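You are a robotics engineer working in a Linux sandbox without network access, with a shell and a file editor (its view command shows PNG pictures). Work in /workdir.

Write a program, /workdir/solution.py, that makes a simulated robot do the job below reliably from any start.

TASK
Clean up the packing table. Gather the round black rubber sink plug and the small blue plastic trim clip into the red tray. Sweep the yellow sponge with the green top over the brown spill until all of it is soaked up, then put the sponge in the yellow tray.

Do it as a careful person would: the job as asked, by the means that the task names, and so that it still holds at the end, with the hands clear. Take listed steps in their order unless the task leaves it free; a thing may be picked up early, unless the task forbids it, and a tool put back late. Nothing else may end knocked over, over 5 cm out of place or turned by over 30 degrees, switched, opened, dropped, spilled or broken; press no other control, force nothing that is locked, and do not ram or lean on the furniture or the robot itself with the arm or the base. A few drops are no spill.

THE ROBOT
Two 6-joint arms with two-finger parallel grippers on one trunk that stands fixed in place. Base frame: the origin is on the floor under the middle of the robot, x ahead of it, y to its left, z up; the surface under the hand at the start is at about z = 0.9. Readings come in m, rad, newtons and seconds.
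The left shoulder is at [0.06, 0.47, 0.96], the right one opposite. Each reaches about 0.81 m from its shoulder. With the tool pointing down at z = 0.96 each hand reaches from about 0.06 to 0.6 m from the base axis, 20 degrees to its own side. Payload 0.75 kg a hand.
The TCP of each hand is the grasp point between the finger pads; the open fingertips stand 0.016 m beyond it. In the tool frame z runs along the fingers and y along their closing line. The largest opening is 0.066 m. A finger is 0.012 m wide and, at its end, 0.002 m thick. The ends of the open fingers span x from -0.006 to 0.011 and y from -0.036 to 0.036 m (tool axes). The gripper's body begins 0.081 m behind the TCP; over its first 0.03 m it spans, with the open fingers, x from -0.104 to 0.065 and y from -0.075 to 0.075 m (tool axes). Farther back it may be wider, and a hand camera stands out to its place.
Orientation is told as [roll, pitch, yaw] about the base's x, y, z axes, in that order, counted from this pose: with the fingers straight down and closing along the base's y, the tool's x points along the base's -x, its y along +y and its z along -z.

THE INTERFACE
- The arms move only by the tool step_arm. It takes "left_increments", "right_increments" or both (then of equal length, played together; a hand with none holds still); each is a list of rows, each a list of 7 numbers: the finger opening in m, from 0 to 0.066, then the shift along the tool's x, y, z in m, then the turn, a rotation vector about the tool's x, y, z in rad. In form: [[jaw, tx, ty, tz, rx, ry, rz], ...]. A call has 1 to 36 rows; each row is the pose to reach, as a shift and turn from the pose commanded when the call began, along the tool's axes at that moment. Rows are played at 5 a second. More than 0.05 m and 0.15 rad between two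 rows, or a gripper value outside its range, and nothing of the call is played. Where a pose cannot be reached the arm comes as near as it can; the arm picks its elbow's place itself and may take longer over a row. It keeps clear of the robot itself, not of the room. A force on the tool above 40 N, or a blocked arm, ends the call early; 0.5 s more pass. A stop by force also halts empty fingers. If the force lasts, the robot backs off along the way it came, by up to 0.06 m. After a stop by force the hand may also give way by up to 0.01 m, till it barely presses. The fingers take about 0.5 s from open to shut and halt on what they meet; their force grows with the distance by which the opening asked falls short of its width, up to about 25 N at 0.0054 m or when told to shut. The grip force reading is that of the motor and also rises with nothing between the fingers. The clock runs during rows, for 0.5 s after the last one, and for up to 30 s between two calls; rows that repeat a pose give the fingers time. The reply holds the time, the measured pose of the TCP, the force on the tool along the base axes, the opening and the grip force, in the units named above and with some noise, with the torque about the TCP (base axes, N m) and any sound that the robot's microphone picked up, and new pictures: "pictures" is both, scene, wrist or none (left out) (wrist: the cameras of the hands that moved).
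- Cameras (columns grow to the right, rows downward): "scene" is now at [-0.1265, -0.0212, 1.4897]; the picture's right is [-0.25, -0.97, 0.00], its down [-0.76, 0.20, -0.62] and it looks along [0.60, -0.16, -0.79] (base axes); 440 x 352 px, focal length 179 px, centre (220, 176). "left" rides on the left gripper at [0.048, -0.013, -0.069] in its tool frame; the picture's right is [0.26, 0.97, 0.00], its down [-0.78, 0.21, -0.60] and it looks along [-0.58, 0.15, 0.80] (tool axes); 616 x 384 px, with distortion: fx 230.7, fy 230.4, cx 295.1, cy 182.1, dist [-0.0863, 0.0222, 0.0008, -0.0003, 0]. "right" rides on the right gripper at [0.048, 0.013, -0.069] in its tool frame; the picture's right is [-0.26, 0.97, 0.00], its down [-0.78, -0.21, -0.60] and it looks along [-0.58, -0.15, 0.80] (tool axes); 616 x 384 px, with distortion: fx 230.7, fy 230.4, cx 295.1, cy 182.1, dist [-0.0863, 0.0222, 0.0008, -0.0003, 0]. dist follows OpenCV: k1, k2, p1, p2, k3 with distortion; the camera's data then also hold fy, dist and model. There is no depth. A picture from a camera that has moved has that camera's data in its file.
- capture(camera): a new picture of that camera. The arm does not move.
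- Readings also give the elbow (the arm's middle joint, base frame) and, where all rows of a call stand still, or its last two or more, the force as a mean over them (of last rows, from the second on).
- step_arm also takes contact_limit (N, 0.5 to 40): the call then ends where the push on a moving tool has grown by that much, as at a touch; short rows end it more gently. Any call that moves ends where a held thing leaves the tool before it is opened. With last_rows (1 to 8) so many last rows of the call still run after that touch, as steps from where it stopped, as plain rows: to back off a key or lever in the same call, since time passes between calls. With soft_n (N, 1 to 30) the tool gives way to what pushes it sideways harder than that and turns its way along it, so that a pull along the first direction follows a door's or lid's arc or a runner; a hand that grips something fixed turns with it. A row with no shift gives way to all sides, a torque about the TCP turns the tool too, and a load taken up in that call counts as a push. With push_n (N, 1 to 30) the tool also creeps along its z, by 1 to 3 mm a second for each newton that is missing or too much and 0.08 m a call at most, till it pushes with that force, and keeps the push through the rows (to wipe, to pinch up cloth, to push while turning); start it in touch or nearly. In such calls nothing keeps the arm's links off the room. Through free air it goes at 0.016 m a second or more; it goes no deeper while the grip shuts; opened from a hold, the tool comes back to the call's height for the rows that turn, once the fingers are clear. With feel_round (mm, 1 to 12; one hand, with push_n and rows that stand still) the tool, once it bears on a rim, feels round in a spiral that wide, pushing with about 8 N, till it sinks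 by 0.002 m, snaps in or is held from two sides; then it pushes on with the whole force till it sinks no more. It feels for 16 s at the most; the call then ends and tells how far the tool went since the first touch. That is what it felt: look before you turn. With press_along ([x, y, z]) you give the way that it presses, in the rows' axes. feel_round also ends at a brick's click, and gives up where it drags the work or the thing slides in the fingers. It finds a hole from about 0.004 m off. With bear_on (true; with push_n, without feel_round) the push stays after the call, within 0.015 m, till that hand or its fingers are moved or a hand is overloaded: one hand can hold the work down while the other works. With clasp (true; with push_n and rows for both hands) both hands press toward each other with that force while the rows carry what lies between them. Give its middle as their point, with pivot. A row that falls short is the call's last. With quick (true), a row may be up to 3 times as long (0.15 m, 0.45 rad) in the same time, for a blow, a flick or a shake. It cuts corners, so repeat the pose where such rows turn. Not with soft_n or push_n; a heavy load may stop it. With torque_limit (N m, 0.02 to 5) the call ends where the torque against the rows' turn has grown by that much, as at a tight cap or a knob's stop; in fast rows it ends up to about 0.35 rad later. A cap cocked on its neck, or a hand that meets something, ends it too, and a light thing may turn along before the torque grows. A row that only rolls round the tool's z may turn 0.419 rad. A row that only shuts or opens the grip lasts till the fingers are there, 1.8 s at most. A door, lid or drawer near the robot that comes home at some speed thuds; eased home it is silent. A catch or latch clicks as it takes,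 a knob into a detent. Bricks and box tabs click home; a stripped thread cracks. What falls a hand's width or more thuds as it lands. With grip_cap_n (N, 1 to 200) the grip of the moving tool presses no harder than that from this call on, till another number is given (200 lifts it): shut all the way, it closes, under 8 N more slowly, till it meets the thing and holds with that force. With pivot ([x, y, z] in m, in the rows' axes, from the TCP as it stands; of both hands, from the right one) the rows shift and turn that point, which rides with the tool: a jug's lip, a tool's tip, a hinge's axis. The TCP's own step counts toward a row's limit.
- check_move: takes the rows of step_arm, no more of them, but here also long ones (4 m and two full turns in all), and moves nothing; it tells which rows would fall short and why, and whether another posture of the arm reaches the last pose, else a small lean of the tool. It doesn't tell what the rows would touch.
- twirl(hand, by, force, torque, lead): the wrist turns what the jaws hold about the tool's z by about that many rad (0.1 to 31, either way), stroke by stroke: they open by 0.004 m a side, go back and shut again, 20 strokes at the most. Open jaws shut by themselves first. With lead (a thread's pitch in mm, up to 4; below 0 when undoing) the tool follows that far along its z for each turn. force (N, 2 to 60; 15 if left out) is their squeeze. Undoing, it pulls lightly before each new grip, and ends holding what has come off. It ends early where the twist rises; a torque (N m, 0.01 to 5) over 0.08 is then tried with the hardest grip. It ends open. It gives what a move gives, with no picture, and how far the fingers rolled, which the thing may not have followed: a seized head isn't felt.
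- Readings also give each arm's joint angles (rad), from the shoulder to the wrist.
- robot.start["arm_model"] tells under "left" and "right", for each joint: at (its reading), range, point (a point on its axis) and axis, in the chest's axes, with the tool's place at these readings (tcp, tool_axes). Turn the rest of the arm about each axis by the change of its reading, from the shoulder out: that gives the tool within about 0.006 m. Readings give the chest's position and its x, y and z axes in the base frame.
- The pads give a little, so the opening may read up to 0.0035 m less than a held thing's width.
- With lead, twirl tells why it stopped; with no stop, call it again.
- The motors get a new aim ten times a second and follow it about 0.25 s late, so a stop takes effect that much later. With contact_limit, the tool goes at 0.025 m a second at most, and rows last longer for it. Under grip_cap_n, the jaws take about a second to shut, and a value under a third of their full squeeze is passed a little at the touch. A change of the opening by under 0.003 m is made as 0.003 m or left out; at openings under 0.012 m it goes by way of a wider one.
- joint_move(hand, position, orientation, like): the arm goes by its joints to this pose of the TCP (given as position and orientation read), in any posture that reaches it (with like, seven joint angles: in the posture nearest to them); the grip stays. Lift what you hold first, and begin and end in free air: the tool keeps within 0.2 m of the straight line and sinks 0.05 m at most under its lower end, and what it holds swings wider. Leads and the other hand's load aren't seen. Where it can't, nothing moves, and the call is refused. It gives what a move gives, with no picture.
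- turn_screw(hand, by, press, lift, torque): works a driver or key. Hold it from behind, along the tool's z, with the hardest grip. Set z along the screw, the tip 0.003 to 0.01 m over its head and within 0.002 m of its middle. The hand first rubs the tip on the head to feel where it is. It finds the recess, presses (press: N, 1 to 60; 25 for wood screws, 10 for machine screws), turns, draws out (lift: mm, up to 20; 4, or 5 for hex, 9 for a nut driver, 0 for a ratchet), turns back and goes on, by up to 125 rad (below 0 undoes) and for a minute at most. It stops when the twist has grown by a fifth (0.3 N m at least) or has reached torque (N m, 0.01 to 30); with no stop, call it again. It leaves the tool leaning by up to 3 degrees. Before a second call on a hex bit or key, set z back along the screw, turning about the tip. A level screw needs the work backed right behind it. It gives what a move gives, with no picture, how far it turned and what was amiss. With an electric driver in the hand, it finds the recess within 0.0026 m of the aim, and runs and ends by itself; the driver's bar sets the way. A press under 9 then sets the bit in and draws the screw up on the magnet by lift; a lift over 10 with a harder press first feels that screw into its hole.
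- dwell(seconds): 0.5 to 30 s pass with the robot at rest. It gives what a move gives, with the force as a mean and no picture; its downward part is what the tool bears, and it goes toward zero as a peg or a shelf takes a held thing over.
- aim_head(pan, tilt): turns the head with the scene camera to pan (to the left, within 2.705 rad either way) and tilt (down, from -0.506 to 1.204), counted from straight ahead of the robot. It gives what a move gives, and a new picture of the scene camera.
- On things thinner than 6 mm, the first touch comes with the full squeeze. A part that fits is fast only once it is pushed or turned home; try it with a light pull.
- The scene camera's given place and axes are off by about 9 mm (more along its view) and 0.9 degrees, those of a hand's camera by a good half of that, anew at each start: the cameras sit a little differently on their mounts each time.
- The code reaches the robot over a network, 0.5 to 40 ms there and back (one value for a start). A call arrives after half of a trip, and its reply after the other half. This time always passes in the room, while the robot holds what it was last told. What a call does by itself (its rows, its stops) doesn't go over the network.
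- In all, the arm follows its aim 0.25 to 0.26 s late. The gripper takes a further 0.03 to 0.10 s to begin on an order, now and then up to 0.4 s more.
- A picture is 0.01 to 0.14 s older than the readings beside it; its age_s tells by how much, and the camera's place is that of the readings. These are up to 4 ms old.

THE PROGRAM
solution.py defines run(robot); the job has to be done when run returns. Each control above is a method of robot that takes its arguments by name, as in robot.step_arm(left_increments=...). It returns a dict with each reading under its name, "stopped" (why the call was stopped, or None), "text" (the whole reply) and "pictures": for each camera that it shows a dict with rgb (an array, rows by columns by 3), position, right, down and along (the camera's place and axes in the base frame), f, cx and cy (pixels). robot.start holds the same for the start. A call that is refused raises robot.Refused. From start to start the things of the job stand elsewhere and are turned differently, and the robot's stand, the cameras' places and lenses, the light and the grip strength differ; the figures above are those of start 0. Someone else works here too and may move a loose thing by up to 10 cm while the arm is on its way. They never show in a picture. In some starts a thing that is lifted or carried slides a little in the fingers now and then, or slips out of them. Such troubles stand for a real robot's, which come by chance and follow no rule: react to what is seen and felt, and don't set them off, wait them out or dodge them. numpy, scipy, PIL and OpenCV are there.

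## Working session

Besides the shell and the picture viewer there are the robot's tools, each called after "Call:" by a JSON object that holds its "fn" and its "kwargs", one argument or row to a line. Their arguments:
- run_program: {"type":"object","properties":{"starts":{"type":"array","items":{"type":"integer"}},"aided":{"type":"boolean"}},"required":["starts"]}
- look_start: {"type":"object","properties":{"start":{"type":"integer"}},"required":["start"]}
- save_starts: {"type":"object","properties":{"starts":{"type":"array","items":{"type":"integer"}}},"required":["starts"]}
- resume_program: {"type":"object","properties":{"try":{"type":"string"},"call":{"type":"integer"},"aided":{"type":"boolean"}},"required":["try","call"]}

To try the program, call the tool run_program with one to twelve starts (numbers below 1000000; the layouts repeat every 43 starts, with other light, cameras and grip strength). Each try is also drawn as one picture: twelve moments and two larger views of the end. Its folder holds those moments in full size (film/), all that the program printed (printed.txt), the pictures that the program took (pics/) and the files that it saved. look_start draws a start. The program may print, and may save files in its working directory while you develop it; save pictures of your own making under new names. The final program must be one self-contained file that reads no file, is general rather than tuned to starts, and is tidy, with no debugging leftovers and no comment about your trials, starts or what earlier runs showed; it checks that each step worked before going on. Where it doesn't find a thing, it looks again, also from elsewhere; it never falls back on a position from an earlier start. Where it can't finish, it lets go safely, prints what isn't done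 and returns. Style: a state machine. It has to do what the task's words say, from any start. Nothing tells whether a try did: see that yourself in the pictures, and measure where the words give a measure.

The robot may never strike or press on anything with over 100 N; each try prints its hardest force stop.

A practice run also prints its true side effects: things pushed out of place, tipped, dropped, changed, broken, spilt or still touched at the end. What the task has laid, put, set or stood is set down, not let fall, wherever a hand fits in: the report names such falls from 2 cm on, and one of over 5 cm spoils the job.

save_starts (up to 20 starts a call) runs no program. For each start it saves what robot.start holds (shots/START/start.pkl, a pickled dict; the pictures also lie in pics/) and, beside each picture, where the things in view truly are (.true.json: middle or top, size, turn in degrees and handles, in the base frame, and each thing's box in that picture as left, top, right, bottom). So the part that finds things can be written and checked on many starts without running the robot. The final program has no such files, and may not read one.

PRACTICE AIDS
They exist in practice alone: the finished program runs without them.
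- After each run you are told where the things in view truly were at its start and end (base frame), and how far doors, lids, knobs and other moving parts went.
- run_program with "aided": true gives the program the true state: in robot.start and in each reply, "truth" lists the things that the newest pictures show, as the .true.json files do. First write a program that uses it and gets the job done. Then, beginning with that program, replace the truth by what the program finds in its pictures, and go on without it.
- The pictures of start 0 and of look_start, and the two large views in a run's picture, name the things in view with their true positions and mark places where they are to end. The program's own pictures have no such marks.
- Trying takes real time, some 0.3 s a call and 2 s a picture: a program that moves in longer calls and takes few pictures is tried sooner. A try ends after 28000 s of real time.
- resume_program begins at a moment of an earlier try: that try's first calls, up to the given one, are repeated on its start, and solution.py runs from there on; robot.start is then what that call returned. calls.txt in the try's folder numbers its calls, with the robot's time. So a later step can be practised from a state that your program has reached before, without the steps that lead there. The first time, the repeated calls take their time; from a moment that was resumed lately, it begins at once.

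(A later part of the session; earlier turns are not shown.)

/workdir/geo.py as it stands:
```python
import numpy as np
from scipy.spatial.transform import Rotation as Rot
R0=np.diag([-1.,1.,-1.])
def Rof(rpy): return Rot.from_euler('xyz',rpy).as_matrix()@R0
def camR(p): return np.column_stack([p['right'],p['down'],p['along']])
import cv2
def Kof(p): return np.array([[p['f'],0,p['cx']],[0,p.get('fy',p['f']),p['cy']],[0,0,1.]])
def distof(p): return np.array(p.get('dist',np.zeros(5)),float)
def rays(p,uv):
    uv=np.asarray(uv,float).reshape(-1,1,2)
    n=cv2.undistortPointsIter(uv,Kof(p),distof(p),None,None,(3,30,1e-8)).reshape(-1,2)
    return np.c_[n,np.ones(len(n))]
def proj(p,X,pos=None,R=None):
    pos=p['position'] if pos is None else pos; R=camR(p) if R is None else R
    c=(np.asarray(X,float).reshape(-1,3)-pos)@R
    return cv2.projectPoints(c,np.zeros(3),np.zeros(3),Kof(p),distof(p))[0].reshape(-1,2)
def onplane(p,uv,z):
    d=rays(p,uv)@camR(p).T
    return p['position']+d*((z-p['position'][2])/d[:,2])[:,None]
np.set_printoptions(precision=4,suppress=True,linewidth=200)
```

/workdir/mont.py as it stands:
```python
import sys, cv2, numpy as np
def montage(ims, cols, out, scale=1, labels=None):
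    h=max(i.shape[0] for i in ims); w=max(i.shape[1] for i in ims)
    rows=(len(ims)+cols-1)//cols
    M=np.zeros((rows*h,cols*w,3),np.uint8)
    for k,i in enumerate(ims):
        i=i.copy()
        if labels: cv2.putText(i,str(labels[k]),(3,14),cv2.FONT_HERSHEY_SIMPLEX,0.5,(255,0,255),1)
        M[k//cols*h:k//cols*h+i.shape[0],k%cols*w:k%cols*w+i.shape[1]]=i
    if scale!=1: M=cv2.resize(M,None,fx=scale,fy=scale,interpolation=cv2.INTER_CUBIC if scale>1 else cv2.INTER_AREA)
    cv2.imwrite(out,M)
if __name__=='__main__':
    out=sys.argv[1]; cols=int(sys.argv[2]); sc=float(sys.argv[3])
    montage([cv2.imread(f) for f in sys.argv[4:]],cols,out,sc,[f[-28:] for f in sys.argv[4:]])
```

View /workdir/tmp/a.png

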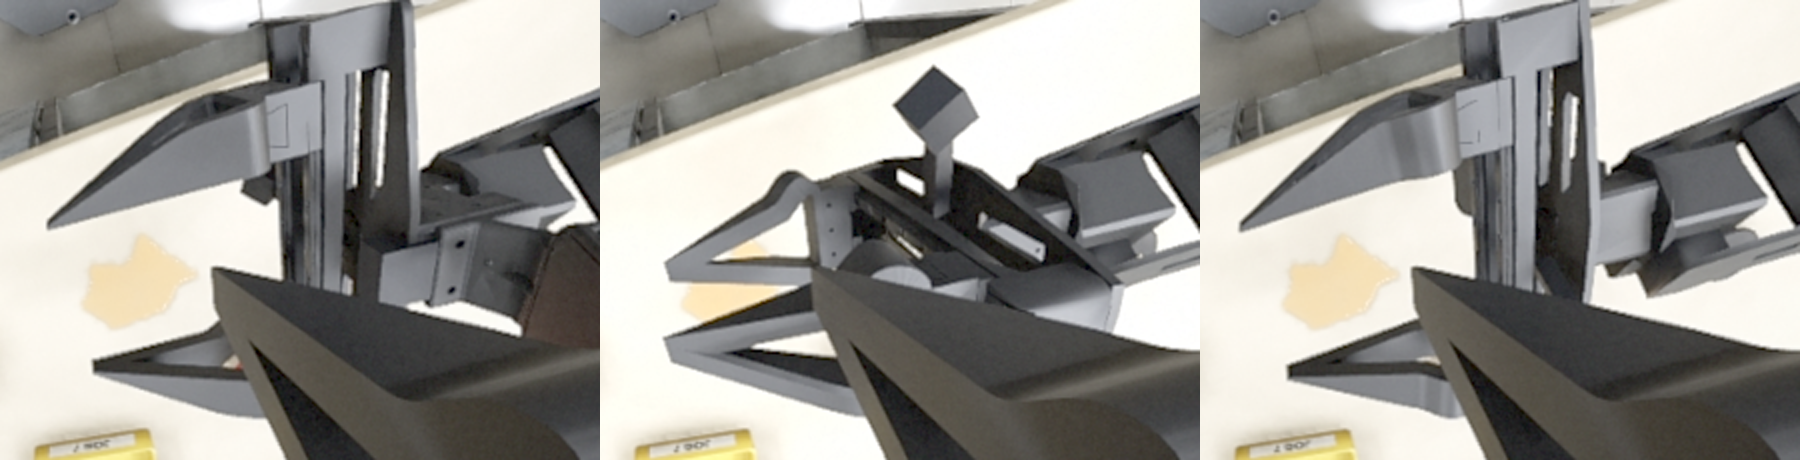

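```bash
cd /workdir; cat > dev/kin.py <<'E'
import sys; sys.path.insert(0,'/workdir')
import pickle
from geo import *
class Kin:
    def __init__(s,m,chest):
        k=[0,1,3,4,5,6]
        s.q0=np.array(m['at'])[k]; s.pt=np.array(m['point'])[k]+chest; s.ax=np.array(m['axis'])[k]; s.ax/=np.linalg.norm(s.ax,axis=1)[:,None]
        s.p0=np.array(m['tcp'])+chest; s.R0=Rot.from_matrix(np.array(m['tool_axes']).T).as_matrix()
    def fk(s,q):
        R=np.eye(3); t=np.zeros(3); A=[];P=[]
        for i in range(6):
            A.append(R@s.ax[i]); P.append(R@s.pt[i]+t)
            Q=cv2.Rodrigues(s.ax[i]*(q[i]-s.q0[i]))[0]
            t=t+R@(s.pt[i]-Q@s.pt[i]); R=R@Q
        p=R@s.p0+t; A=np.array(A)
        return p,R@s.R0,np.vstack([np.cross(A,p-np.array(P)).T,A.T])
    def ik(s,p,R,q):
        q=np.array(q,float)
        for _ in range(30):
            p1,R1,J=s.fk(q); e=np.r_[p-p1,cv2.Rodrigues(R@R1.T)[0].ravel()]
            if abs(e).max()<1e-6: break
            q+=np.linalg.solve(J.T@J+1e-6*np.eye(6),J.T@e)
        return q
if __name__=='__main__':
    L=pickle.load(open('runs/002_start1/log.pkl','rb'))
    s=L[0]['r']; K=Kin(s['arm_model']['left'],np.array(s['chest position']))
    prev=None
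    for e in L[5:52]:
        r=e['r']; q=np.array(r['left_joint angles'])[[0,1,3,4,5,6]]
        p,R,J=K.fk(q)
        qc=K.ik(e['pc'],e['Rc'],q); qm=K.ik(np.array(r['left_position']),Rof(r['left_orientation']),q)
        if prev is not None: print(e['tag'].ljust(5),'fkerr',((p-r['left_position'])*1000).round(1),'lag',((qc-qm)*1000).round(0),'dq',((qm-prev)*1000).round(0),'tau',(J.T@np.r_[r['left_force'],r['left_torque']]).round(1)[:3])
        prev=qm
E
python3 dev/kin.py
```

```text
pose  fkerr [ 0.1 -0.  -0. ] lag [ -1. -19.   1.  -0.  -2.  -3.] dq [-216.  -59.  189.   -1. -119. -214.] tau [ 0.5 -0.3 -5.1]
pose  fkerr [ 0.3 -0.4  0.5] lag [  2.  11.  14.  -3. -13.  -0.] dq [-188.   16.   98.    3. -145. -188.] tau [ 0.2 -2.2 -2.1]
pose  fkerr [0.3 0.3 0. ] lag [-3. 11.  2. -2. -2. -6.] dq [ -18.   88.  132.   -1. -219.  -17.] tau [ 0.1 -1.7 -1. ]
pose  fkerr [ 0.1 -0.1 -0. ] lag [  6.  15. -19.  -9.   9.  -0.] dq [  99.   73.  -87.    6.   20. -398.] tau [-0.   1.5  5.4]
pose  fkerr [ 0.2  0.1 -0.1] lag [  2. -25.   8. -13.  -8.   8.] dq [ -28. -180.  280.   -8. -570.  -34.] tau [ 0.5  0.1 -4.7]
pose  fkerr [-0.2  0.3  0.2] lag [  4.  10.  -9. -12.   4.   3.] dq [ -77.   95. -232.   10.  608. -977.] tau [0.3 1.  4.6]
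pose  fkerr [ 0.2  0.6 -0.1] lag [  4.   9.  -9. -10.   5.  15.] dq [  -0.   -0.   -0.   -1.   -2. 2188.] tau [0.1 0.9 4. ]
pose  fkerr [-0.  -0.5  0.1] lag [  2. -23.  10.  -8.  -3.  -6.] dq [  91. -167.  230.   -2.  -40. -689.] tau [-0.6  0.  -3.9]
y+1   fkerr [ 0.2 -0.3  0.2] lag [ -1. -24.   8.  -8.  -4.  -6.] dq [ 0. -2.  4.  1.  1. -3.] tau [-0.1 -0.2 -5.1]
y+1   fkerr [-0.   0.1 -0.3] lag [ -3. -25.  10.  -7.  -5.  -4.] dq [-1. -0.  0. -1.  1. -4.] tau [-0.2  0.5 -3. ]
y+1   fkerr [-0.2 -0.2  0.2] lag [ -2. -25.  10.  -6.  -3.  -4.] dq [-3. -1.  1. -1. -2. -3.] tau [ 0.5  0.1 -4.5]
y+1   fkerr [-0.2 -0.1 -0.1] lag [ -2. -25.   8.  -8.  -5.  -3.] dq [-3. -2.  4.  2.  2. -3.] tau [ 0.3 -0.2 -4.7]
y+1   fkerr [-0.  -0.3 -0.1] lag [ -4. -22.   6.  -8.  -4.  -6.] dq [-0. -4.  4. -0. -2. -0.] tau [ 0.6 -0.3 -4.8]
y+1   fkerr [ 0.1 -0.1  0.5] lag [ -6. -23.   6.  -8.  -3.  -7.] dq [-1. -1.  2. -0. -1. -1.] tau [ 0.3 -0.1 -4.5]
y-2   fkerr [ 0.1 -0.1  0.5] lag [ -0. -19.   3.  -8.  -3.  -2.] dq [0. 0. 0. 0. 0. 0.] tau [ 0.1  1.1 -1.5]
y-2   fkerr [ 0.  -0.2  0.3] lag [  3. -16.  -0.  -8.  -3.   2.] dq [ 2.  0. -1.  0.  1.  2.] tau [-0.2  1.5  0.7]
y-2   fkerr [-0.1 -0.2 -0.1] lag [  2. -12.  -4.  -7.  -2.   1.] dq [ 6. -1. -0. -1. -1.  6.] tau [-0.4  2.1  3. ]
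y-2   fkerr [-0.1  0.1 -0.1] lag [  2. -10.  -4.  -7.  -2.  -1.] dq [ 6.  1. -4. -0.  1.  7.] tau [-0.4  2.2  3.7]
y-2   fkerr [0.3 0.  0.1] lag [ 1. -6. -6. -7. -2. -3.] dq [ 6. -0. -1. -0.  0.  7.] tau [-0.3  1.9  3.1]
y-2   fkerr [-0.   0.4 -0.3] lag [ 4. -4. -6. -7. -3.  1.] dq [ 2.  1. -4.  1.  1.  2.] tau [-0.2  1.8  3.7]
y-2   fkerr [-0.2 -0.  -0.2] lag [ 1.  1. -8. -7. -0. -1.] dq [ 8. -1. -1. -0. -2.  6.] tau [-0.4  1.4  4. ]
y-2   fkerr [ 0.1  0.3 -0.2] lag [ 3.  4. -5. -8. -0.  2.] dq [ 3.  0. -7.  1.  1.  2.] tau [-0.4  1.   4.3]
x+2   fkerr [-0.   0.2 -0.1] lag [ 0.  8. -5. -7. -1. -2.] dq [ 0.  1. -6. -1.  2.  1.] tau [-0.2  1.3  5.1]
x+2   fkerr [ 0.2 -0.  -0.1] lag [-3.  8. -6. -7. -0. -5.] dq [-0.  6. -6.  0. -0. -0.] tau [0.2 0.8 4.6]
x+2   fkerr [ 0.  -0.1  0.2] lag [-3.  8. -7. -7.  1. -6.] dq [-2.  5. -5.  0. -0. -2.] tau [0.4 1.  4.8]
x+2   fkerr [0.5 0.2 0.3] lag [-4. 10. -7. -6.  1. -8.] dq [-2.  4. -7. -1.  1. -1.] tau [0.3 1.  4.8]
x+2   fkerr [0.3 0.2 0.4] lag [-1.  8. -7. -7.  0. -5.] dq [-6.  7. -7.  1.  2. -6.] tau [0.4 1.  5.1]
x+2   fkerr [0.  0.2 0.1] lag [-2. 10. -7. -6.  0. -6.] dq [-2.  4. -7. -1.  1. -2.] tau [0.4 1.1 5. ]
z+2   fkerr [0.  0.1 0.2] lag [-1.  6.  0. -7. -5. -3.] dq [ -2.   2. -12.   1.  12.  -3.] tau [0.5 0.8 4.6]
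z+2   fkerr [0.2 0.2 0.1] lag [ 1.  5. -3. -7. -4. -1.] dq [-2.  0. -2. -0.  6. -3.] tau [0.1 1.2 4. ]
z+2   fkerr [0.  0.  0.3] lag [ 1.  4. -4. -6. -1. -1.] dq [-0. -0. -4. -1.  3. -0.] tau [-0.1  0.9  4.2]
z+2   fkerr [-0.   0.1  0.4] lag [ 0.  3. -5. -5. -1. -2.] dq [ 1.  0. -5. -1.  7.  1.] tau [-0.   1.4  4. ]
z+2   fkerr [ 0.1 -0.2  0.3] lag [ 1.  2. -4. -5. -2. -1.] dq [-1. -1. -6. -0.  7. -0.] tau [0.2 1.6 4.3]
z+2   fkerr [-0.2 -0.   0.1] lag [ 1.  0. -2. -5. -1. -1.] dq [ 0.  1. -7. -0.  6.  0.] tau [0.2 1.3 4.4]
low   fkerr [-0.  -0.1  0.1] lag [-4.  4.  5. -6. -6. -4.] dq [  -3.    2.  200.    1. -208.   -4.] tau [ 0.2 -1.5 -2.5]
down  fkerr [ 0.1  0.  -0.3] lag [-2. 10.  3. -7. -4. -4.] dq [ -1.  -1.  11.   0. -16.  -1.] tau [ 0.4 -1.7 -1.9]
down  fkerr [ 0.3 -0.1  0. ] lag [-2.  8. 10. -7. -8. -4.] dq [ 0.  8.  1.  0. -9.  0.] tau [ 0.1 -2.  -1.9]
down  fkerr [-0.2  0.3 -0.2] lag [ -2.  10.  10.  -7. -10.  -4.] dq [  0.   3.   8.   0. -11.   0.] tau [ 0.1 -2.  -2.1]
down  fkerr [ 0.3 -0.1  0.2] lag [ -2.  11.  12.  -7. -14.  -3.] dq [ -0.   5.   6.   0. -10.  -0.] tau [-0.  -2.2 -2.1]
down  fkerr [ 0.5 -0.2  0.1] lag [ -2.  13.  10.  -7. -13.  -3.] dq [  0.   4.  10.   0. -14.  -0.] tau [ 0.3 -1.5 -1.5]
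down  fkerr [ 0.4 -0.2  0.6] lag [ -2.  12.  12.  -7. -15.  -3.] dq [ -0.   6.   5.   0. -11.  -0.] tau [-0.2 -2.2 -2.3]
down  fkerr [0.  0.2 0.2] lag [ -2.  13.  10.  -7. -14.  -3.] dq [  0.   5.   9.   0. -15.   0.] tau [ 0.4 -2.  -2.1]
down  fkerr [ 0.  -0.   0.1] lag [ -2.  12.  11.  -7. -13.  -3.] dq [ -1.   7.   7.   0. -14.  -1.] tau [-0.2 -2.2 -2. ]
down  fkerr [ 0.3 -0.2  0.6] lag [ -2.  11.  11.  -7. -11.  -2.] dq [  0.   7.   7.  -0. -16.  -1.] tau [ 0.1 -1.8 -1.6]
down  fkerr [0.3 0.1 0.1] lag [ -3.  15.  14.  -7. -15.  -1.] dq [ 1.  3.  4. -0. -9. -0.] tau [-0.1 -4.4 -3.5]
down  fkerr [ 0.1 -0.1  0.3] lag [ -2.  24.  17.  -8. -21.   7.] dq [-1. -2.  4.  1. -8. -8.] tau [ 0.1 -7.6 -6. ]
```

```bash
cd /workdir; cat > dev/base1.py <<'E'
import math, pickle
import cv2
import numpy as np
from scipy.spatial.transform import Rotation
np.set_printoptions(precision=4,suppress=True,linewidth=200)
DOWN = np.diag([-1.0, 1.0, -1.0])
UP = np.array([0.0, 0.0, 1.0])
OPEN = 0.066
LOG=[]
def rot(v): return cv2.Rodrigues(np.asarray(v, float))[0]
def rotvec(R): return Rotation.from_matrix(R).as_rotvec()
def heading(a): return np.array([math.cos(a), math.sin(a), 0.0])
def wrap(a): return (a + math.pi) % (2 * math.pi) - math.pi
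def attitude(yaw, lean=0.0, roll=0.0):
    return rot([0, 0, yaw]) @ rot([0, -lean, 0]) @ rot([roll, 0, 0]) @ DOWN
def rpy_R(rpy): return Rotation.from_euler('xyz', rpy).as_matrix() @ DOWN
class Arm:
    def __init__(self, robot, side):
        self.robot, self.side, self.jaw = robot, side, OPEN
        m = robot.start['arm_model'][side]
        pts = np.array(m['point']) + robot.start['chest position']
        self.shoulder = pts[1]
        self.upper = np.linalg.norm(pts[3] - pts[1]); self.fore = np.linalg.norm(pts[5] - pts[3])
        self.hand = np.linalg.norm(np.array(m['tcp']) - m['point'][5])
        self.read(robot.start); self.cmd_p, self.cmd_R = self.p.copy(), self.R.copy()
    def read(self, r):
        s=self.side
        self.r=r; self.p = np.array(r[s + '_position']); self.R = rpy_R(r[s + '_orientation'])
        self.force = np.array(r.get(s + '_mean force', r[s + '_force'])); self.width = r[s + '_grip_width']
    def reaches(self, p, R, limit=0.598):
        w = p - self.hand * R[:, 2] - self.shoulder
        d = np.linalg.norm(w)
        if d > limit or d < 0.2: return False
        az = math.atan2(w[1], w[0])
        el = math.asin(w[2] / d) - math.acos((d * d + self.fore ** 2 - self.upper ** 2) / (2 * d * self.fore))
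        fore = heading(az) * math.cos(el) + UP * math.sin(el)
        return math.acos(fore @ R[:, 2]) < 2.15
    def go(self, p=None, R=None, jaw=None, step=0.035, hold=1, tag='', **kw):
        p = self.cmd_p if p is None else np.array(p, float); R = self.cmd_R if R is None else R
        if jaw is not None: self.jaw = jaw
        t = self.cmd_R.T @ (p - self.cmd_p); rv = rotvec(self.cmd_R.T @ R)
        n = int(max(1, math.ceil(np.linalg.norm(t) / step), math.ceil(np.linalg.norm(rv) / 0.13)))
        for k in range(1,n+1):
            assert self.reaches(self.cmd_p+self.cmd_R@t*k/n, self.cmd_R@rot(rv*k/n),0.604), ('unreachable',tag,p,k,n)
        rows = [[self.jaw, *(t * k / n), *(rv * k / n)] for k in range(1, n + 1)]
        rows += [rows[-1]] * hold
        r = self.robot.step_arm(**{self.side + '_increments': np.array(rows).tolist()}, **kw)
        self.read(r); self.cmd_p, self.cmd_R = p.copy(), R.copy()
        short=[k for k in r if 'out of reach' in k]
        print(f"{tag} {self.side} t={r['t']:.1f} p={self.p} err={((self.p-p)*1000).round(1)} rot={np.degrees(rotvec(self.R@R.T)).round(1)} F={self.force} w={self.width} ff={r[self.side+'_finger_force']} {r['stopped'] or ''} {[r[k] for k in short] or ''}")
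        if short or r['stopped']: self.cmd_p, self.cmd_R = self.p.copy(), self.R.copy()
        LOG.append(dict(tag=tag,side=self.side,pc=self.cmd_p,Rc=self.cmd_R,r=dict(r)))
        return r
    def settle(self, p, R, tol=0.001, tag='settle', tries=5):
        for _ in range(tries):
            e = p - self.p; a = rotvec(R @ self.R.T)
            if np.linalg.norm(e) < tol and np.linalg.norm(a) < 0.02: return
            self.go(self.cmd_p + e, rot(a) @ self.cmd_R, tag=tag)
    def snap(self,tag='snap',cam=None):
        r=self.robot.capture(camera=cam or self.side); LOG.append(dict(tag=tag,side=self.side,r=dict(r))); return r['pictures'][cam or self.side]
def dump(): pickle.dump(LOG,open('log.pkl','wb'))
E
cat dev/base1.py > solution.py; cat >> solution.py <<'E'
def run(robot):
  try:
    L=Arm(robot,'left'); Rr=Arm(robot,'right')
    LOG.append(dict(tag='start',r=dict(robot.start)))
    Rr.go((0.26,-0.12,1.15),attitude(0,0.0),tag='up')
    Rr.go((0.26,-0.06,1.17),attitude(0,0.15),jaw=0.0,hold=2,pictures='wrist',tag='look')
    z=np.array([0,-1.,0])
    for k,x in enumerate(([0,0,-1.],[-1.,0,0],[0,0,1.])):
        x=np.array(x); R=np.column_stack([x,np.cross(z,x),z])
        L.go((0.34,0.10,1.02),R,tag='side',step=0.03)
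        L.go((0.31,-0.12,1.02),R,tag='side',step=0.03,hold=2)
        Rr.snap('view')
        if k<2:
            L.go((0.31,-0.16,1.02),R,tag='side',step=0.03,hold=2)
            Rr.snap('view')
    L.go((0.34,0.10,1.05),R); 
    x=np.array([-1.,0,0]); L.go((0.34,0.20,1.1),np.column_stack([x,np.cross(z,x),z]))
    L.go((0.2,0.5,1.12),attitude(0))
    yaw=0.455
    d=heading(yaw)
    c=np.array([0.421,-0.244,0.0])
    for h,back,t in ((1.10,0.08,0),(1.04,0.02,0),(1.0,0,0),(0.965,0,0),(0.975,0.01,0.4),(1.02,0.03,0.4)):
        Rr.go(c-d*back+[0,0,h],attitude(yaw,t),jaw=OPEN,pictures='wrist',tag='sponge')
    Rr.go((0.45,-0.18,1.05),attitude(0.5,0.2),pictures='wrist',tag='yellow')
    Rr.go((0.56,-0.19,1.02),attitude(0.5,0.4),pictures='wrist',tag='yellow')
    Rr.go((0.60,-0.165,0.98),attitude(0.5,0.45),pictures='wrist',tag='yellow')
    Rr.go((0.45,-0.18,1.05),attitude(0.5,0.2))
    for j in (0.066,0.05,0.035,0.02,0.0):
        Rr.go((0.35,-0.12,1.0),attitude(0.8,0),jaw=j,hold=3,pictures='wrist',tag='jaw')
    Rr.go((0.2,-0.4,1.15),attitude(0,0),jaw=OPEN)
    r=robot.aim_head(pan=0.0,tilt=0.80); LOG.append(dict(tag='head',r=dict(r)))
  finally:
    dump()
E
```

```text
(no output)
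```

Call:
{"fn": "run_program", "kwargs": {
  "starts": [1],
  "aided": true
}}

```text
start 1: the program ran to its end; ended at 58 s after 35 calls; force stops 0; side effects: none; picture: runs/004_start1/film.png
truly, at the start (base frame, m): trim clip middle [0.464, 0.32, 0.909], turned -179.0 degrees; parts tray middle [0.539, 0.078, 0.92], turned 39.0 degrees; sink plug middle [0.496, 0.253, 0.91], turned -90.0 degrees; sponge middle [0.421, -0.244, 0.916]; parts tray middle [0.622, -0.154, 0.915], turned -99.0 degrees; brake pad box middle [0.43, -0.4, 0.937], turned -86.0 degrees
truly, at the end (base frame, m): trim clip middle [0.464, 0.32, 0.909], turned -179.0 degrees; parts tray middle [0.539, 0.078, 0.92], turned 39.0 degrees; sink plug middle [0.496, 0.253, 0.91], turned -90.0 degrees; sponge middle [0.421, -0.244, 0.916]; parts tray middle [0.622, -0.154, 0.915], turned -99.0 degrees; brake pad box middle [0.43, -0.4, 0.937], turned -86.0 degrees; fuel filter box middle [0.43, -0.58, 0.97], turned -98.0 degrees
truly, parts that move: top packing table drawer slides from 0 (shut) to 336 (open) mm: 0 at the start, 0 to 0 on the way, 0 at the end; second packing table drawer slides from 0 (shut) to 336 (open) mm: 0 at the start, 0 to 0 on the way, 0 at the end
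.0659 ff=0.0  
side left t=23.4 p=[ 0.3123 -0.1189  1.0213] err=[2.3 1.1 1.3] rot=[ 0.4 -0.5 -0. ] F=[-7.76 14.01  2.48] w=0.0659 ff=0.1  
 left t=25.5 p=[0.3438 0.0973 1.0416] err=[ 3.8 -2.7 -8.4] rot=[0.7 0.8 0.1] F=[11.5 -9.1 -5.9] w=0.0659 ff=0.2  
 left t=28.9 p=[0.3428 0.1994 1.0937] err=[ 2.8 -0.6 -6.3] rot=[-0.   1.2 -0.1] F=[10.4 -4.8 -3.2] w=0.0659 ff=0.1  
 left t=32.2 p=[0.2003 0.4981 1.1163] err=[ 0.3 -1.9 -3.7] rot=[-1.4  0.5  0.2] F=[ 3.6  0.9 -6. ] w=0.0659 ff=0.0  
sponge right t=34.5 p=[ 0.3526 -0.2766  1.0948] err=[ 3.5  2.6 -5.2] rot=[-0.2  1.1 -0.3] F=[12.3  9.5  6.7] w=0.0659 ff=0.0  
sponge right t=35.8 p=[ 0.4003 -0.254   1.0407] err=[-2.7 -1.2  0.7] rot=[ 0.2  0.5 -0.2] F=[-12.6  -7.8  -5.6] w=0.0659 ff=0.0  
sponge right t=36.9 p=[ 0.4218 -0.2428  1.0045] err=[0.8 1.2 4.5] rot=[ 0.6 -0.1 -0.2] F=[1.3 2.5 6. ] w=0.0659 ff=0.0  
sponge right t=38.0 p=[ 0.4202 -0.2439  0.9687] err=[-0.8  0.1  3.7] rot=[ 0.7 -0.2 -0.3] F=[2.5 0.8 5.5] w=0.0659 ff=0.1  
sponge right t=39.6 p=[ 0.4127 -0.2486  0.9674] err=[ 0.7 -0.2 -7.6] rot=[-0.1  1.6 -0.2] F=[14.4  7.4  1.5] w=0.0659 ff=0.0  
sponge right t=40.7 p=[ 0.3924 -0.2599  1.0088] err=[ -1.7  -2.7 -11.2] rot=[-0.3  1.8 -0.2] F=[ 1.7 -0.2 -8.5] w=0.0659 ff=0.0  
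yellow right t=42.0 p=[ 0.4506 -0.1826  1.0521] err=[ 0.6 -2.6  2.1] rot=[ 0.3 -0.1 -0.2] F=[-14.1 -12.3  -8.3] w=0.0659 ff=0.1  
yellow right t=43.5 p=[ 0.5553 -0.1893  1.0202] err=[-4.7  0.7  0.2] rot=[ 0.1  0.8 -0.1] F=[-18.7  -9.7  -4.3] w=0.0659 ff=0.1  
yellow right t=44.7 p=[ 0.5947 -0.167   0.9812] err=[-5.3 -2.   1.2] rot=[ 0.2  0.9 -0.2] F=[-21.4 -11.9  -4.6] w=0.0659 ff=0.2  
 right t=46.4 p=[ 0.4522 -0.1799  1.0382] err=[  2.2   0.1 -11.8] rot=[-0.4  1.2  0.1] F=[17.2 11.6  4.3] w=0.0659 ff=0.0  
jaw right t=48.3 p=[ 0.3524 -0.1197  1.0054] err=[2.4 0.3 5.4] rot=[ 0.9 -0.5 -0.3] F=[0.53 0.01 3.82] w=0.0659 ff=0.1  
jaw right t=49.8 p=[ 0.3513 -0.1195  1.005 ] err=[1.3 0.5 5. ] rot=[ 0.8 -0.3 -0.1] F=[-0.75 -1.91  2.32] w=0.05 ff=0.1  
jaw right t=51.3 p=[ 0.3508 -0.1204  1.0022] err=[ 0.8 -0.4  2.2] rot=[ 0.7 -0.2 -0.1] F=[ 0.7  -0.19  2.93] w=0.0349 ff=0.1  
jaw right t=52.9 p=[ 0.3507 -0.1204  1.002 ] err=[ 0.7 -0.4  2. ] rot=[ 0.6 -0.2 -0.1] F=[-0.9  -1.48  1.76] w=0.0202 ff=0.0  
jaw right t=54.4 p=[ 0.3506 -0.1204  1.0019] err=[ 0.6 -0.4  1.9] rot=[ 0.6 -0.2 -0.1] F=[-3.03 -4.26 -0.55] w=0.0 ff=25.0  
 right t=57.3 p=[ 0.2022 -0.4006  1.1451] err=[ 2.2 -0.6 -4.9] rot=[0.3 0.5 0.1] F=[ 1.8  2.9 -4.8] w=0.0659 ff=0.1
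```

```bash
cd /workdir; ls runs/004_start1/pics/*.png | xargs -n1 basename | tr '\n' ' '; python3 mont.py tmp/b.png 3 0.9 $(ls runs/004_start1/pics/*right.png | sed -n '3,4p;5p;8,16p')
```

```text
000_left.png 000_right.png 000_scene.png 002_right.png 006_right.png 008_right.png 012_right.png 014_right.png 018_right.png 023_right.png 025_right.png 026_right.png 027_right.png 028_right.png 030_right.png 031_right.png 032_right.png 033_right.png 036_right.png 037_right.png 039_right.png 040_right.png 041_right.png 044_scene.png 
```

View /workdir/tmp/b.png

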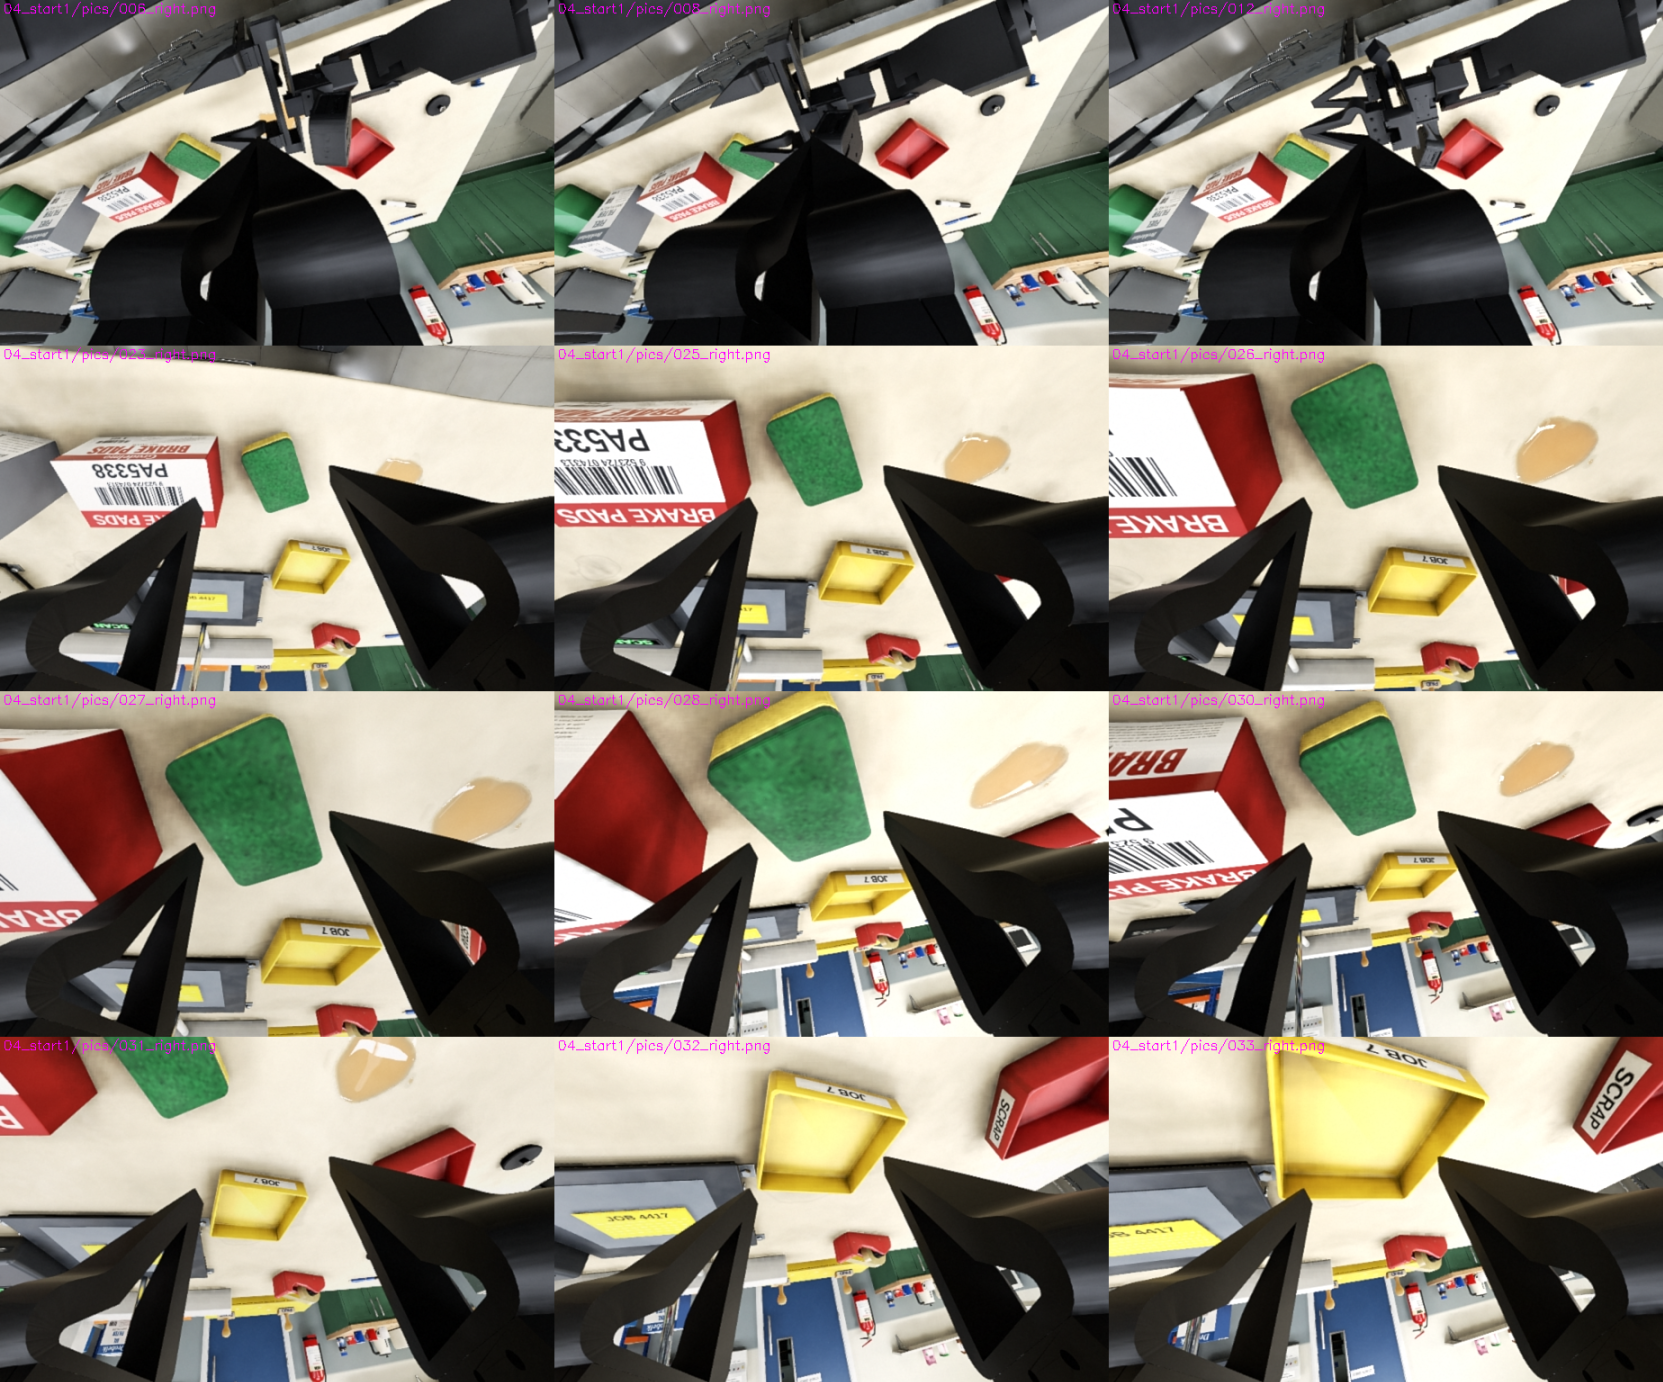

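```bash
cd /workdir; cat > dev/vis1.py <<'E'
import sys; sys.path.insert(0,'/workdir'); sys.path.insert(0,'/workdir/dev')
from base1 import *
from scipy.optimize import least_squares
from scipy.ndimage import map_coordinates
TABLE=0.9
TIP=np.array([0.006,0.0,0.016])
def unproject(pic,uv):
    K=np.array([[pic['f'],0,pic['cx']],[0,pic.get('fy',pic['f']),pic['cy']],[0,0,1.]])
    n=cv2.undistortPointsIter(np.asarray(uv,float).reshape(-1,1,2),K,np.array(pic.get('dist',np.zeros(5)),float),None,None,(3,20,1e-7)).reshape(-1,2)
    return np.c_[n,np.ones(len(n))]
def axes(pic): return np.column_stack([pic['right'],pic['down'],pic['along']])
def white(rgb):
    px=rgb[::4,::4].reshape(-1,3).astype(float)
    hi,lo=px.max(1),px.min(1)
    pale=px[(lo>0.65*hi)&(hi>=np.percentile(hi,70))]
    return np.median(pale,0)
def colours(pic):
    w=white(pic['rgb']); im=cv2.GaussianBlur(pic['rgb'].astype(np.float32),(0,0),0.7)/w.astype(np.float32)
    r,g,b=cv2.split(im); hi=im.max(2)
    return dict(im=im,
      red=(r-np.maximum(g,b)>0.3*r)&(r>0.2)&(g-b<0.3*(r-b)),
      green=(g-np.maximum(r,b)>0.15*g)&(g>0.12),
      yellow=(np.minimum(r,g)-b>0.3*hi)&(hi>0.35)&(g>0.7*r)&(g<1.15*r),
      blue=(b-r>0.3*b)&(b>g*1.1)&(b>0.2),
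      dark=hi<0.45)
def find_tips(bright,side):
    g=cv2.resize(bright.astype(np.float32),None,fx=4,fy=4,interpolation=cv2.INTER_LINEAR)
    out=[]
    for sx,(x0,x1) in ((1,(100,295)),(-1,(295,500))):
        n,lab,st,c=cv2.connectedComponentsWithStats((g[240:880,4*x0:4*x1]<0.55).astype(np.uint8))
        y,x=np.nonzero(lab==1+np.argmax(st[1:,4]))
        d=(0.7*sx,-0.7) if (sx==1)==(side=='left') else (0.2*sx,-0.98)
        i=np.argmax(x*d[0]+y*d[1])
        out.append([(x[i]+0.5)/4-0.5+x0,(y[i]+0.5)/4-0.5+60])
    return np.array(out)
def mount(pic,R,tips,w=0.066):
    d=unproject(pic,tips)@axes(pic).T@R
    M=np.column_stack([d[0],-d[1]]); sol=np.linalg.lstsq(M,[0,-w,0],rcond=None)[0]
    return TIP-(sol[0]*d[0]+sol[1]*d[1])/2, np.linalg.norm(M@sol-[0,-w,0])
def outline(im,mask):
    c=max(cv2.findContours(mask.astype(np.uint8),cv2.RETR_EXTERNAL,cv2.CHAIN_APPROX_NONE)[0],key=len)
    hull=cv2.convexHull(c); c=c[:,0].astype(float)
    t=np.roll(c,-3,0)-np.roll(c,3,0); n=np.c_[-t[:,1],t[:,0]]; n/=np.linalg.norm(n,axis=1)[:,None]+1e-9
    s=np.linspace(-3,4,15); P=c[:,None]+s[None,:,None]*n[:,None]
    h,w=mask.shape
    v=np.stack([map_coordinates(im[...,k],[P[...,1],P[...,0]],order=1,mode='nearest') for k in range(3)],-1)
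    ins,out=v[:,:2].mean(1),v[:,-2:].mean(1); d=ins-out
    a=np.clip(np.einsum('ijk,ik->ij',v-out[:,None],d)/((d*d).sum(1)[:,None]+1e-9),0,1)
    e=c+n*(a.sum(1)*0.5-3.25)[:,None]
    ok=(out.max(1)>0.5)&(P[:,-1,0]>0)&(P[:,-1,0]<w-1)&(P[:,-1,1]>0)&(P[:,-1,1]<h-1)
    ok&=np.array([cv2.pointPolygonTest(hull,tuple(p),True)<2.0 for p in c])
    return e[ok]
def slab(l,w,r,zs):
    a=np.linspace(0,np.pi/2,5); q=np.c_[l/2-r+r*np.cos(a),w/2-r+r*np.sin(a)]
    q=np.vstack([q*s for s in ((1,1),(-1,1),(-1,-1),(1,-1))])
    return np.vstack([np.c_[q,np.full(len(q),z)] for z in zs])
def gap(points,model_cam):
    q=(model_cam[:,:2]/model_cam[:,2:])
    h=q[cv2.convexHull(q.astype(np.float32),returnPoints=False)[:,0]]
    t=np.roll(h,-1,0)-h; n=np.c_[t[:,1],-t[:,0]]/(np.linalg.norm(t,axis=1)[:,None]+1e-12)
    return (points@n.T-(h*n).sum(1)).max(1)
E
cat > dev/t1.py <<'E'
from vis1 import *
L=pickle.load(open(sys.argv[1]+'/log.pkl','rb')); side='right'
P=[e for e in L if side in e['r'].get('pictures',{}) and e['r'][side+'_grip_width']>0.065]
br=np.max([colours(e['r']['pictures'][side])['im'].min(2) for e in P],0)
cv2.imwrite('/workdir/tmp/br.png',np.clip(br*220,0,255).astype(np.uint8))
t=find_tips(br,side); r=P[0]['r']; c,res=mount(r['pictures'][side],rpy_R(r[side+'_orientation']),t); print(t,c,res)
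things={'green':([0.421,-0.244],0.455,lambda s:slab(0.09*s[0],0.06*s[1],0.008,[0.026,0.032])),'yellow':([0.622,-0.154],np.radians(-99),lambda s:slab(0.12*s[0],0.12*s[1],0.005,[0,0.03]))}
for name,(xy,yaw,mod) in things.items():
  obs=[]
  for e in P:
    r=e['r']; pic=r['pictures'][side]; R=rpy_R(r[side+'_orientation']); p=np.array(r[side+'_position']); C=colours(pic); A=axes(pic)
    n,lab,st,cen=cv2.connectedComponentsWithStats(C[name].astype(np.uint8))
    d=unproject(pic,cen)@A.T; X=pic['position']+d*((0.92-pic['position'][2])/d[:,2])[:,None]
    k=[i for i in range(1,n) if st[i,4]>1200 and np.linalg.norm(X[i,:2]-xy)<0.05]
    if not k: continue
    pts=unproject(pic,outline(C['im'],np.isin(lab,k)))[:,:2]
    def f(x,s=(1,1),pts=pts,p=p,R=R,A=A,yaw=yaw,xy=xy,mod=mod):
        E=rot(x[:3]); M=mod(s)@rot([0,0,yaw]).T+[*xy,0.9]
        return gap(pts,(M-(p+x[3:6]+E@R@c))@(E@A))*230
    s=least_squares(f,np.zeros(6),loss='soft_l1',f_scale=0.5,x_scale=[.02]*3+[.003]*3,diff_step=None)
    print(name,e['tag'],p,len(pts),'E',np.degrees(s.x[:3]).round(1),'d',(s.x[3:]*1000).round(1),'res',np.median(abs(s.fun)).round(2))
    obs.append(f)
  g=lambda x:np.concatenate([f(x[:6],x[6:]) for f in obs])
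  s=least_squares(g,np.r_[np.zeros(6),1,1],loss='soft_l1',f_scale=0.5,x_scale=[.02]*3+[.003]*3+[.02]*2)
  print('joint',np.degrees(s.x[:3]),s.x[3:],np.median(abs(s.fun)))
E
cd dev; python3 t1.py ../runs/004_start1
```

```text
Traceback (most recent call last):
  File "/workdir/dev/t1.py", line 3, in <module>
    P=[e for e in L if side in e['r'].get('pictures',{}) and e['r'][side+'_grip_width']>0.065]
                                                             ~~~~~~^^^^^^^^^^^^^^^^^^^^
KeyError: 'right_grip_width'
```

```bash
cd /workdir/dev; python3 -c "
import pickle
L=pickle.load(open('../runs/004_start1/log.pkl','rb'))
for e in L:
    if e['tag']=='view': print({k:v for k,v in e['r'].items() if k not in('pictures','truth')}); break
"; sed -i "s/e\['r'\]\[side+'_grip_width'\]>0.065/e['r'].get(side+'_grip_width',0)>0.065/" t1.py; python3 t1.py ../runs/004_start1
```

```text
{'stopped': None, 'text': 'taken', 'taken': ''}
[[216.125 168.625]
 [366.125 133.125]] [ 0.0508  0.0152 -0.0694] 0.00022764152271831478
green sponge [ 0.3526 -0.2766  1.0948] 226 E [ 4.2 -4.7 -5.5] d [ -6.2  -0.1 -19.9] res 0.08
green sponge [ 0.4003 -0.254   1.0407] 304 E [ 4.9 -4.5 -5.6] d [ -6.2  -1.7 -11.9] res 0.15
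green sponge [ 0.4218 -0.2428  1.0045] 376 E [ 4.8 -4.1 -5.8] d [-5.1 -1.  -6.8] res 0.27
green sponge [ 0.4202 -0.2439  0.9687] 501 E [ 3.9 -2.3 -6. ] d [-2.2  0.9 -3.7] res 0.27
green sponge [ 0.4127 -0.2486  0.9674] 473 E [ 4.7 -1.2 -5.6] d [-0.5  1.8 -1.8] res 0.17
green sponge [ 0.3924 -0.2599  1.0088] 341 E [ 5.1 -1.7 -5.4] d [-0.5  1.9 -5.3] res 0.1
green yellow [ 0.4506 -0.1826  1.0521] 218 E [ 4.9 -1.  -5.3] d [-4.  -4.3 -5.2] res 0.11
green jaw [ 0.3524 -0.1197  1.0054] 364 E [ 3.4  0.1 -5.8] d [ 0.2 -3.5 -0.6] res 0.12
joint [ 2.779  -0.714  -6.4116] [-0.0041  0.002   0.0025  1.0407  1.0691] 0.5844074400462842
yellow start [ 0.2791 -0.0802  1.1258] 139 E [ 2.4 -1.3 -4.4] d [-16.6   0.7   0.7] res 0.16
yellow sponge [ 0.3526 -0.2766  1.0948] 180 E [ 2.3 -2.  -5.6] d [-13.2   0.3   1.6] res 0.19
yellow sponge [ 0.4003 -0.254   1.0407] 254 E [ 2.7 -1.2 -5.1] d [-7.8 -3.   3.6] res 0.28
yellow sponge [ 0.4218 -0.2428  1.0045] 278 E [ 2.6 -1.  -5.1] d [-6.3 -2.4  4. ] res 0.21
yellow sponge [ 0.4202 -0.2439  0.9687] 293 E [ 2.3 -1.3 -5.5] d [-8.2 -1.   3.1] res 0.15
yellow sponge [ 0.4127 -0.2486  0.9674] 240 E [ 4.  -0.7 -5.2] d [-8.2 -1.1  2.3] res 0.12
yellow sponge [ 0.3924 -0.2599  1.0088] 213 E [ 4.2 -0.5 -4.7] d [-6.4 -2.9  3. ] res 0.12
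yellow yellow [ 0.4506 -0.1826  1.0521] 295 E [ 3.2 -0.9 -5.4] d [-11.3   1.    5.3] res 0.18
yellow yellow [ 0.5553 -0.1893  1.0202] 451 E [ 3.4 -1.9 -5.7] d [-12.5   1.8   4.2] res 0.3
yellow yellow [ 0.5947 -0.167   0.9812] 414 E [ 4.3 -0.2 -5. ] d [-5.1 -0.7  4.1] res 0.09
joint [ 3.6851 -0.3688 -5.8737] [-0.0055  0.0009  0.0034  0.9886  0.9723] 0.7125399954316097
```

```bash
cd /workdir/dev; cat > t2.py <<'E'
from vis1 import *
L=pickle.load(open(sys.argv[1]+'/log.pkl','rb')); side='right'
P=[e for e in L if side in e['r'].get('pictures',{}) and e['r'].get(side+'_grip_width',0)>0.065]
br=np.max([colours(e['r']['pictures'][side])['im'].min(2) for e in P],0)
t=find_tips(br,side); r=P[0]['r']; c,res=mount(r['pictures'][side],rpy_R(r[side+'_orientation']),t); print(t,c,res)
things={'green':([0.4213,-0.244],0.455,lambda s:slab(s[0],s[1],s[2],[s[3],0.032])),'yellow':([0.622,-0.154],np.radians(-99),lambda s:slab(s[4],s[4],s[5],[0,0.03]))}
obs=[]
for e in P[1:]:
  r=e['r']; pic=r['pictures'][side]; R=rpy_R(r[side+'_orientation']); p=np.array(r[side+'_position']); C=colours(pic); A=axes(pic); o={}
  for name,(xy,yaw,mod) in things.items():
    n,lab,st,cen=cv2.connectedComponentsWithStats(C[name].astype(np.uint8))
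    d=unproject(pic,cen)@A.T; X=pic['position']+d*((0.92-pic['position'][2])/d[:,2])[:,None]
    k=[i for i in range(1,n) if st[i,4]>1200 and np.linalg.norm(X[i,:2]-xy)<0.06]
    if k: o[name]=unproject(pic,outline(C['im'],np.isin(lab,k)))[:,:2]
  if o: obs.append((e['tag'],p,R,A,o))
def g(x):
    s=x[:6]; out=[]; X=x[8:].reshape(-1,6)
    for (tag,p,R,A,o),v in zip(obs,X):
        E=rot(v[:3])
        for j,(name,(xy,yaw,mod)) in enumerate(things.items()):
            if name in o:
                M=mod(s)@rot([0,0,yaw+x[6+j]]).T+[*xy,0.9]
                out.append(gap(o[name],(M-(p+v[3:6]+E@R@c))@(E@A))*230)
    out.append(((X-X.mean(0))/np.array([.01]*3+[.002]*3)).ravel()); out.append(x[6:8]/0.005)
    return np.concatenate(out)
s=least_squares(g,np.r_[0.095,0.065,0.008,0.026,0.12,0.005,0,0,np.tile([.05,0,-.1,0,0,0],len(obs))],loss='soft_l1',f_scale=0.7,x_scale='jac',max_nfev=40)
print(s.x[:8],np.median(abs(s.fun)))
for o,v in zip(obs,s.x[8:].reshape(-1,6)): print(o[0],o[1],list(o[4]),np.degrees(v[:3]).round(1),(v[3:]*1000).round(1))
E
python3 t2.py ../runs/004_start1; cd ..; python3 -c "
import json,numpy as np
for i in range(6):
    for t in json.load(open(f'shots/{i}/pics/000_scene.true.json'))['things']:
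        if t['name']=='sponge':
            c=np.array(t['corners']); print(np.linalg.norm((c-np.roll(c,1,0))[:,:2],axis=1).round(4),c[:,2])
import cv2
from mont import montage
ims=[]
for f,(x,y,w,h) in (('006',(180,0,280,200)),('012',(200,20,280,200)),('014',(150,20,280,200)),('018',(180,0,280,200))):
    im=cv2.imread(f'runs/004_start1/pics/{f}_right.png')[y:y+h,x:x+w]
    im=(255*(im/255.)**0.5).astype(np.uint8)
    ims.append(cv2.resize(im,None,fx=3,fy=3,interpolation=cv2.INTER_CUBIC))
montage(ims,2,'tmp/a.png')
"
```

```text
[[216.125 168.625]
 [366.125 133.125]] [ 0.0508  0.0152 -0.0694] 0.00022764152271831478
[0.0908 0.062  0.0074 0.0354 0.1154 0.     0.0085 0.0021] 0.1845367761387281
sponge [ 0.3526 -0.2766  1.0948] ['green', 'yellow'] [ 2.4 -1.5 -5.3] [-0.4  3.3 -4.2]
sponge [ 0.4003 -0.254   1.0407] ['green', 'yellow'] [ 2.3 -1.3 -5.5] [-1.6  2.6 -1.2]
sponge [ 0.4218 -0.2428  1.0045] ['green', 'yellow'] [ 2.4 -1.1 -5.6] [-1.8  2.2  0.8]
sponge [ 0.4202 -0.2439  0.9687] ['green', 'yellow'] [ 1.9 -0.9 -5.7] [-1.8  2.5  2.3]
sponge [ 0.4127 -0.2486  0.9674] ['green', 'yellow'] [ 3.4  0.1 -5.4] [-0.4  2.9  4. ]
sponge [ 0.3924 -0.2599  1.0088] ['green', 'yellow'] [ 3.6 -0.2 -5.3] [0.3 3.7 2.2]
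yellow [ 0.4506 -0.1826  1.0521] ['green', 'yellow'] [ 3.5 -0.8 -4.7] [-4.8 -0.5  0.2]
yellow [ 0.5553 -0.1893  1.0202] ['yellow'] [ 3.4 -1.9 -5.6] [-7.4  3.7 -0.6]
yellow [ 0.5947 -0.167   0.9812] ['yellow'] [ 3.8 -0.4 -4.9] [-2.7  1.3  1.1]
jaw [ 0.3524 -0.1197  1.0054] ['green'] [ 3.9  0.4 -5.2] [-0.7 -4.8  5.5]
[0.0895 0.0592 0.0895 0.0592] [0.929 0.903 0.903 0.917]
[0.0894 0.0599 0.0903 0.0604] [0.929 0.903 0.903 0.917]
[0.0893 0.0602 0.0893 0.0602] [0.903 0.917 0.929 0.903]
[0.0897 0.0594 0.0897 0.0594] [0.929 0.903 0.903 0.917]
[0.089 0.06  0.089 0.06 ] [0.917 0.903 0.903 0.903]
[0.0601 0.0901 0.0598 0.0892] [0.903 0.903 0.903 0.917]
```

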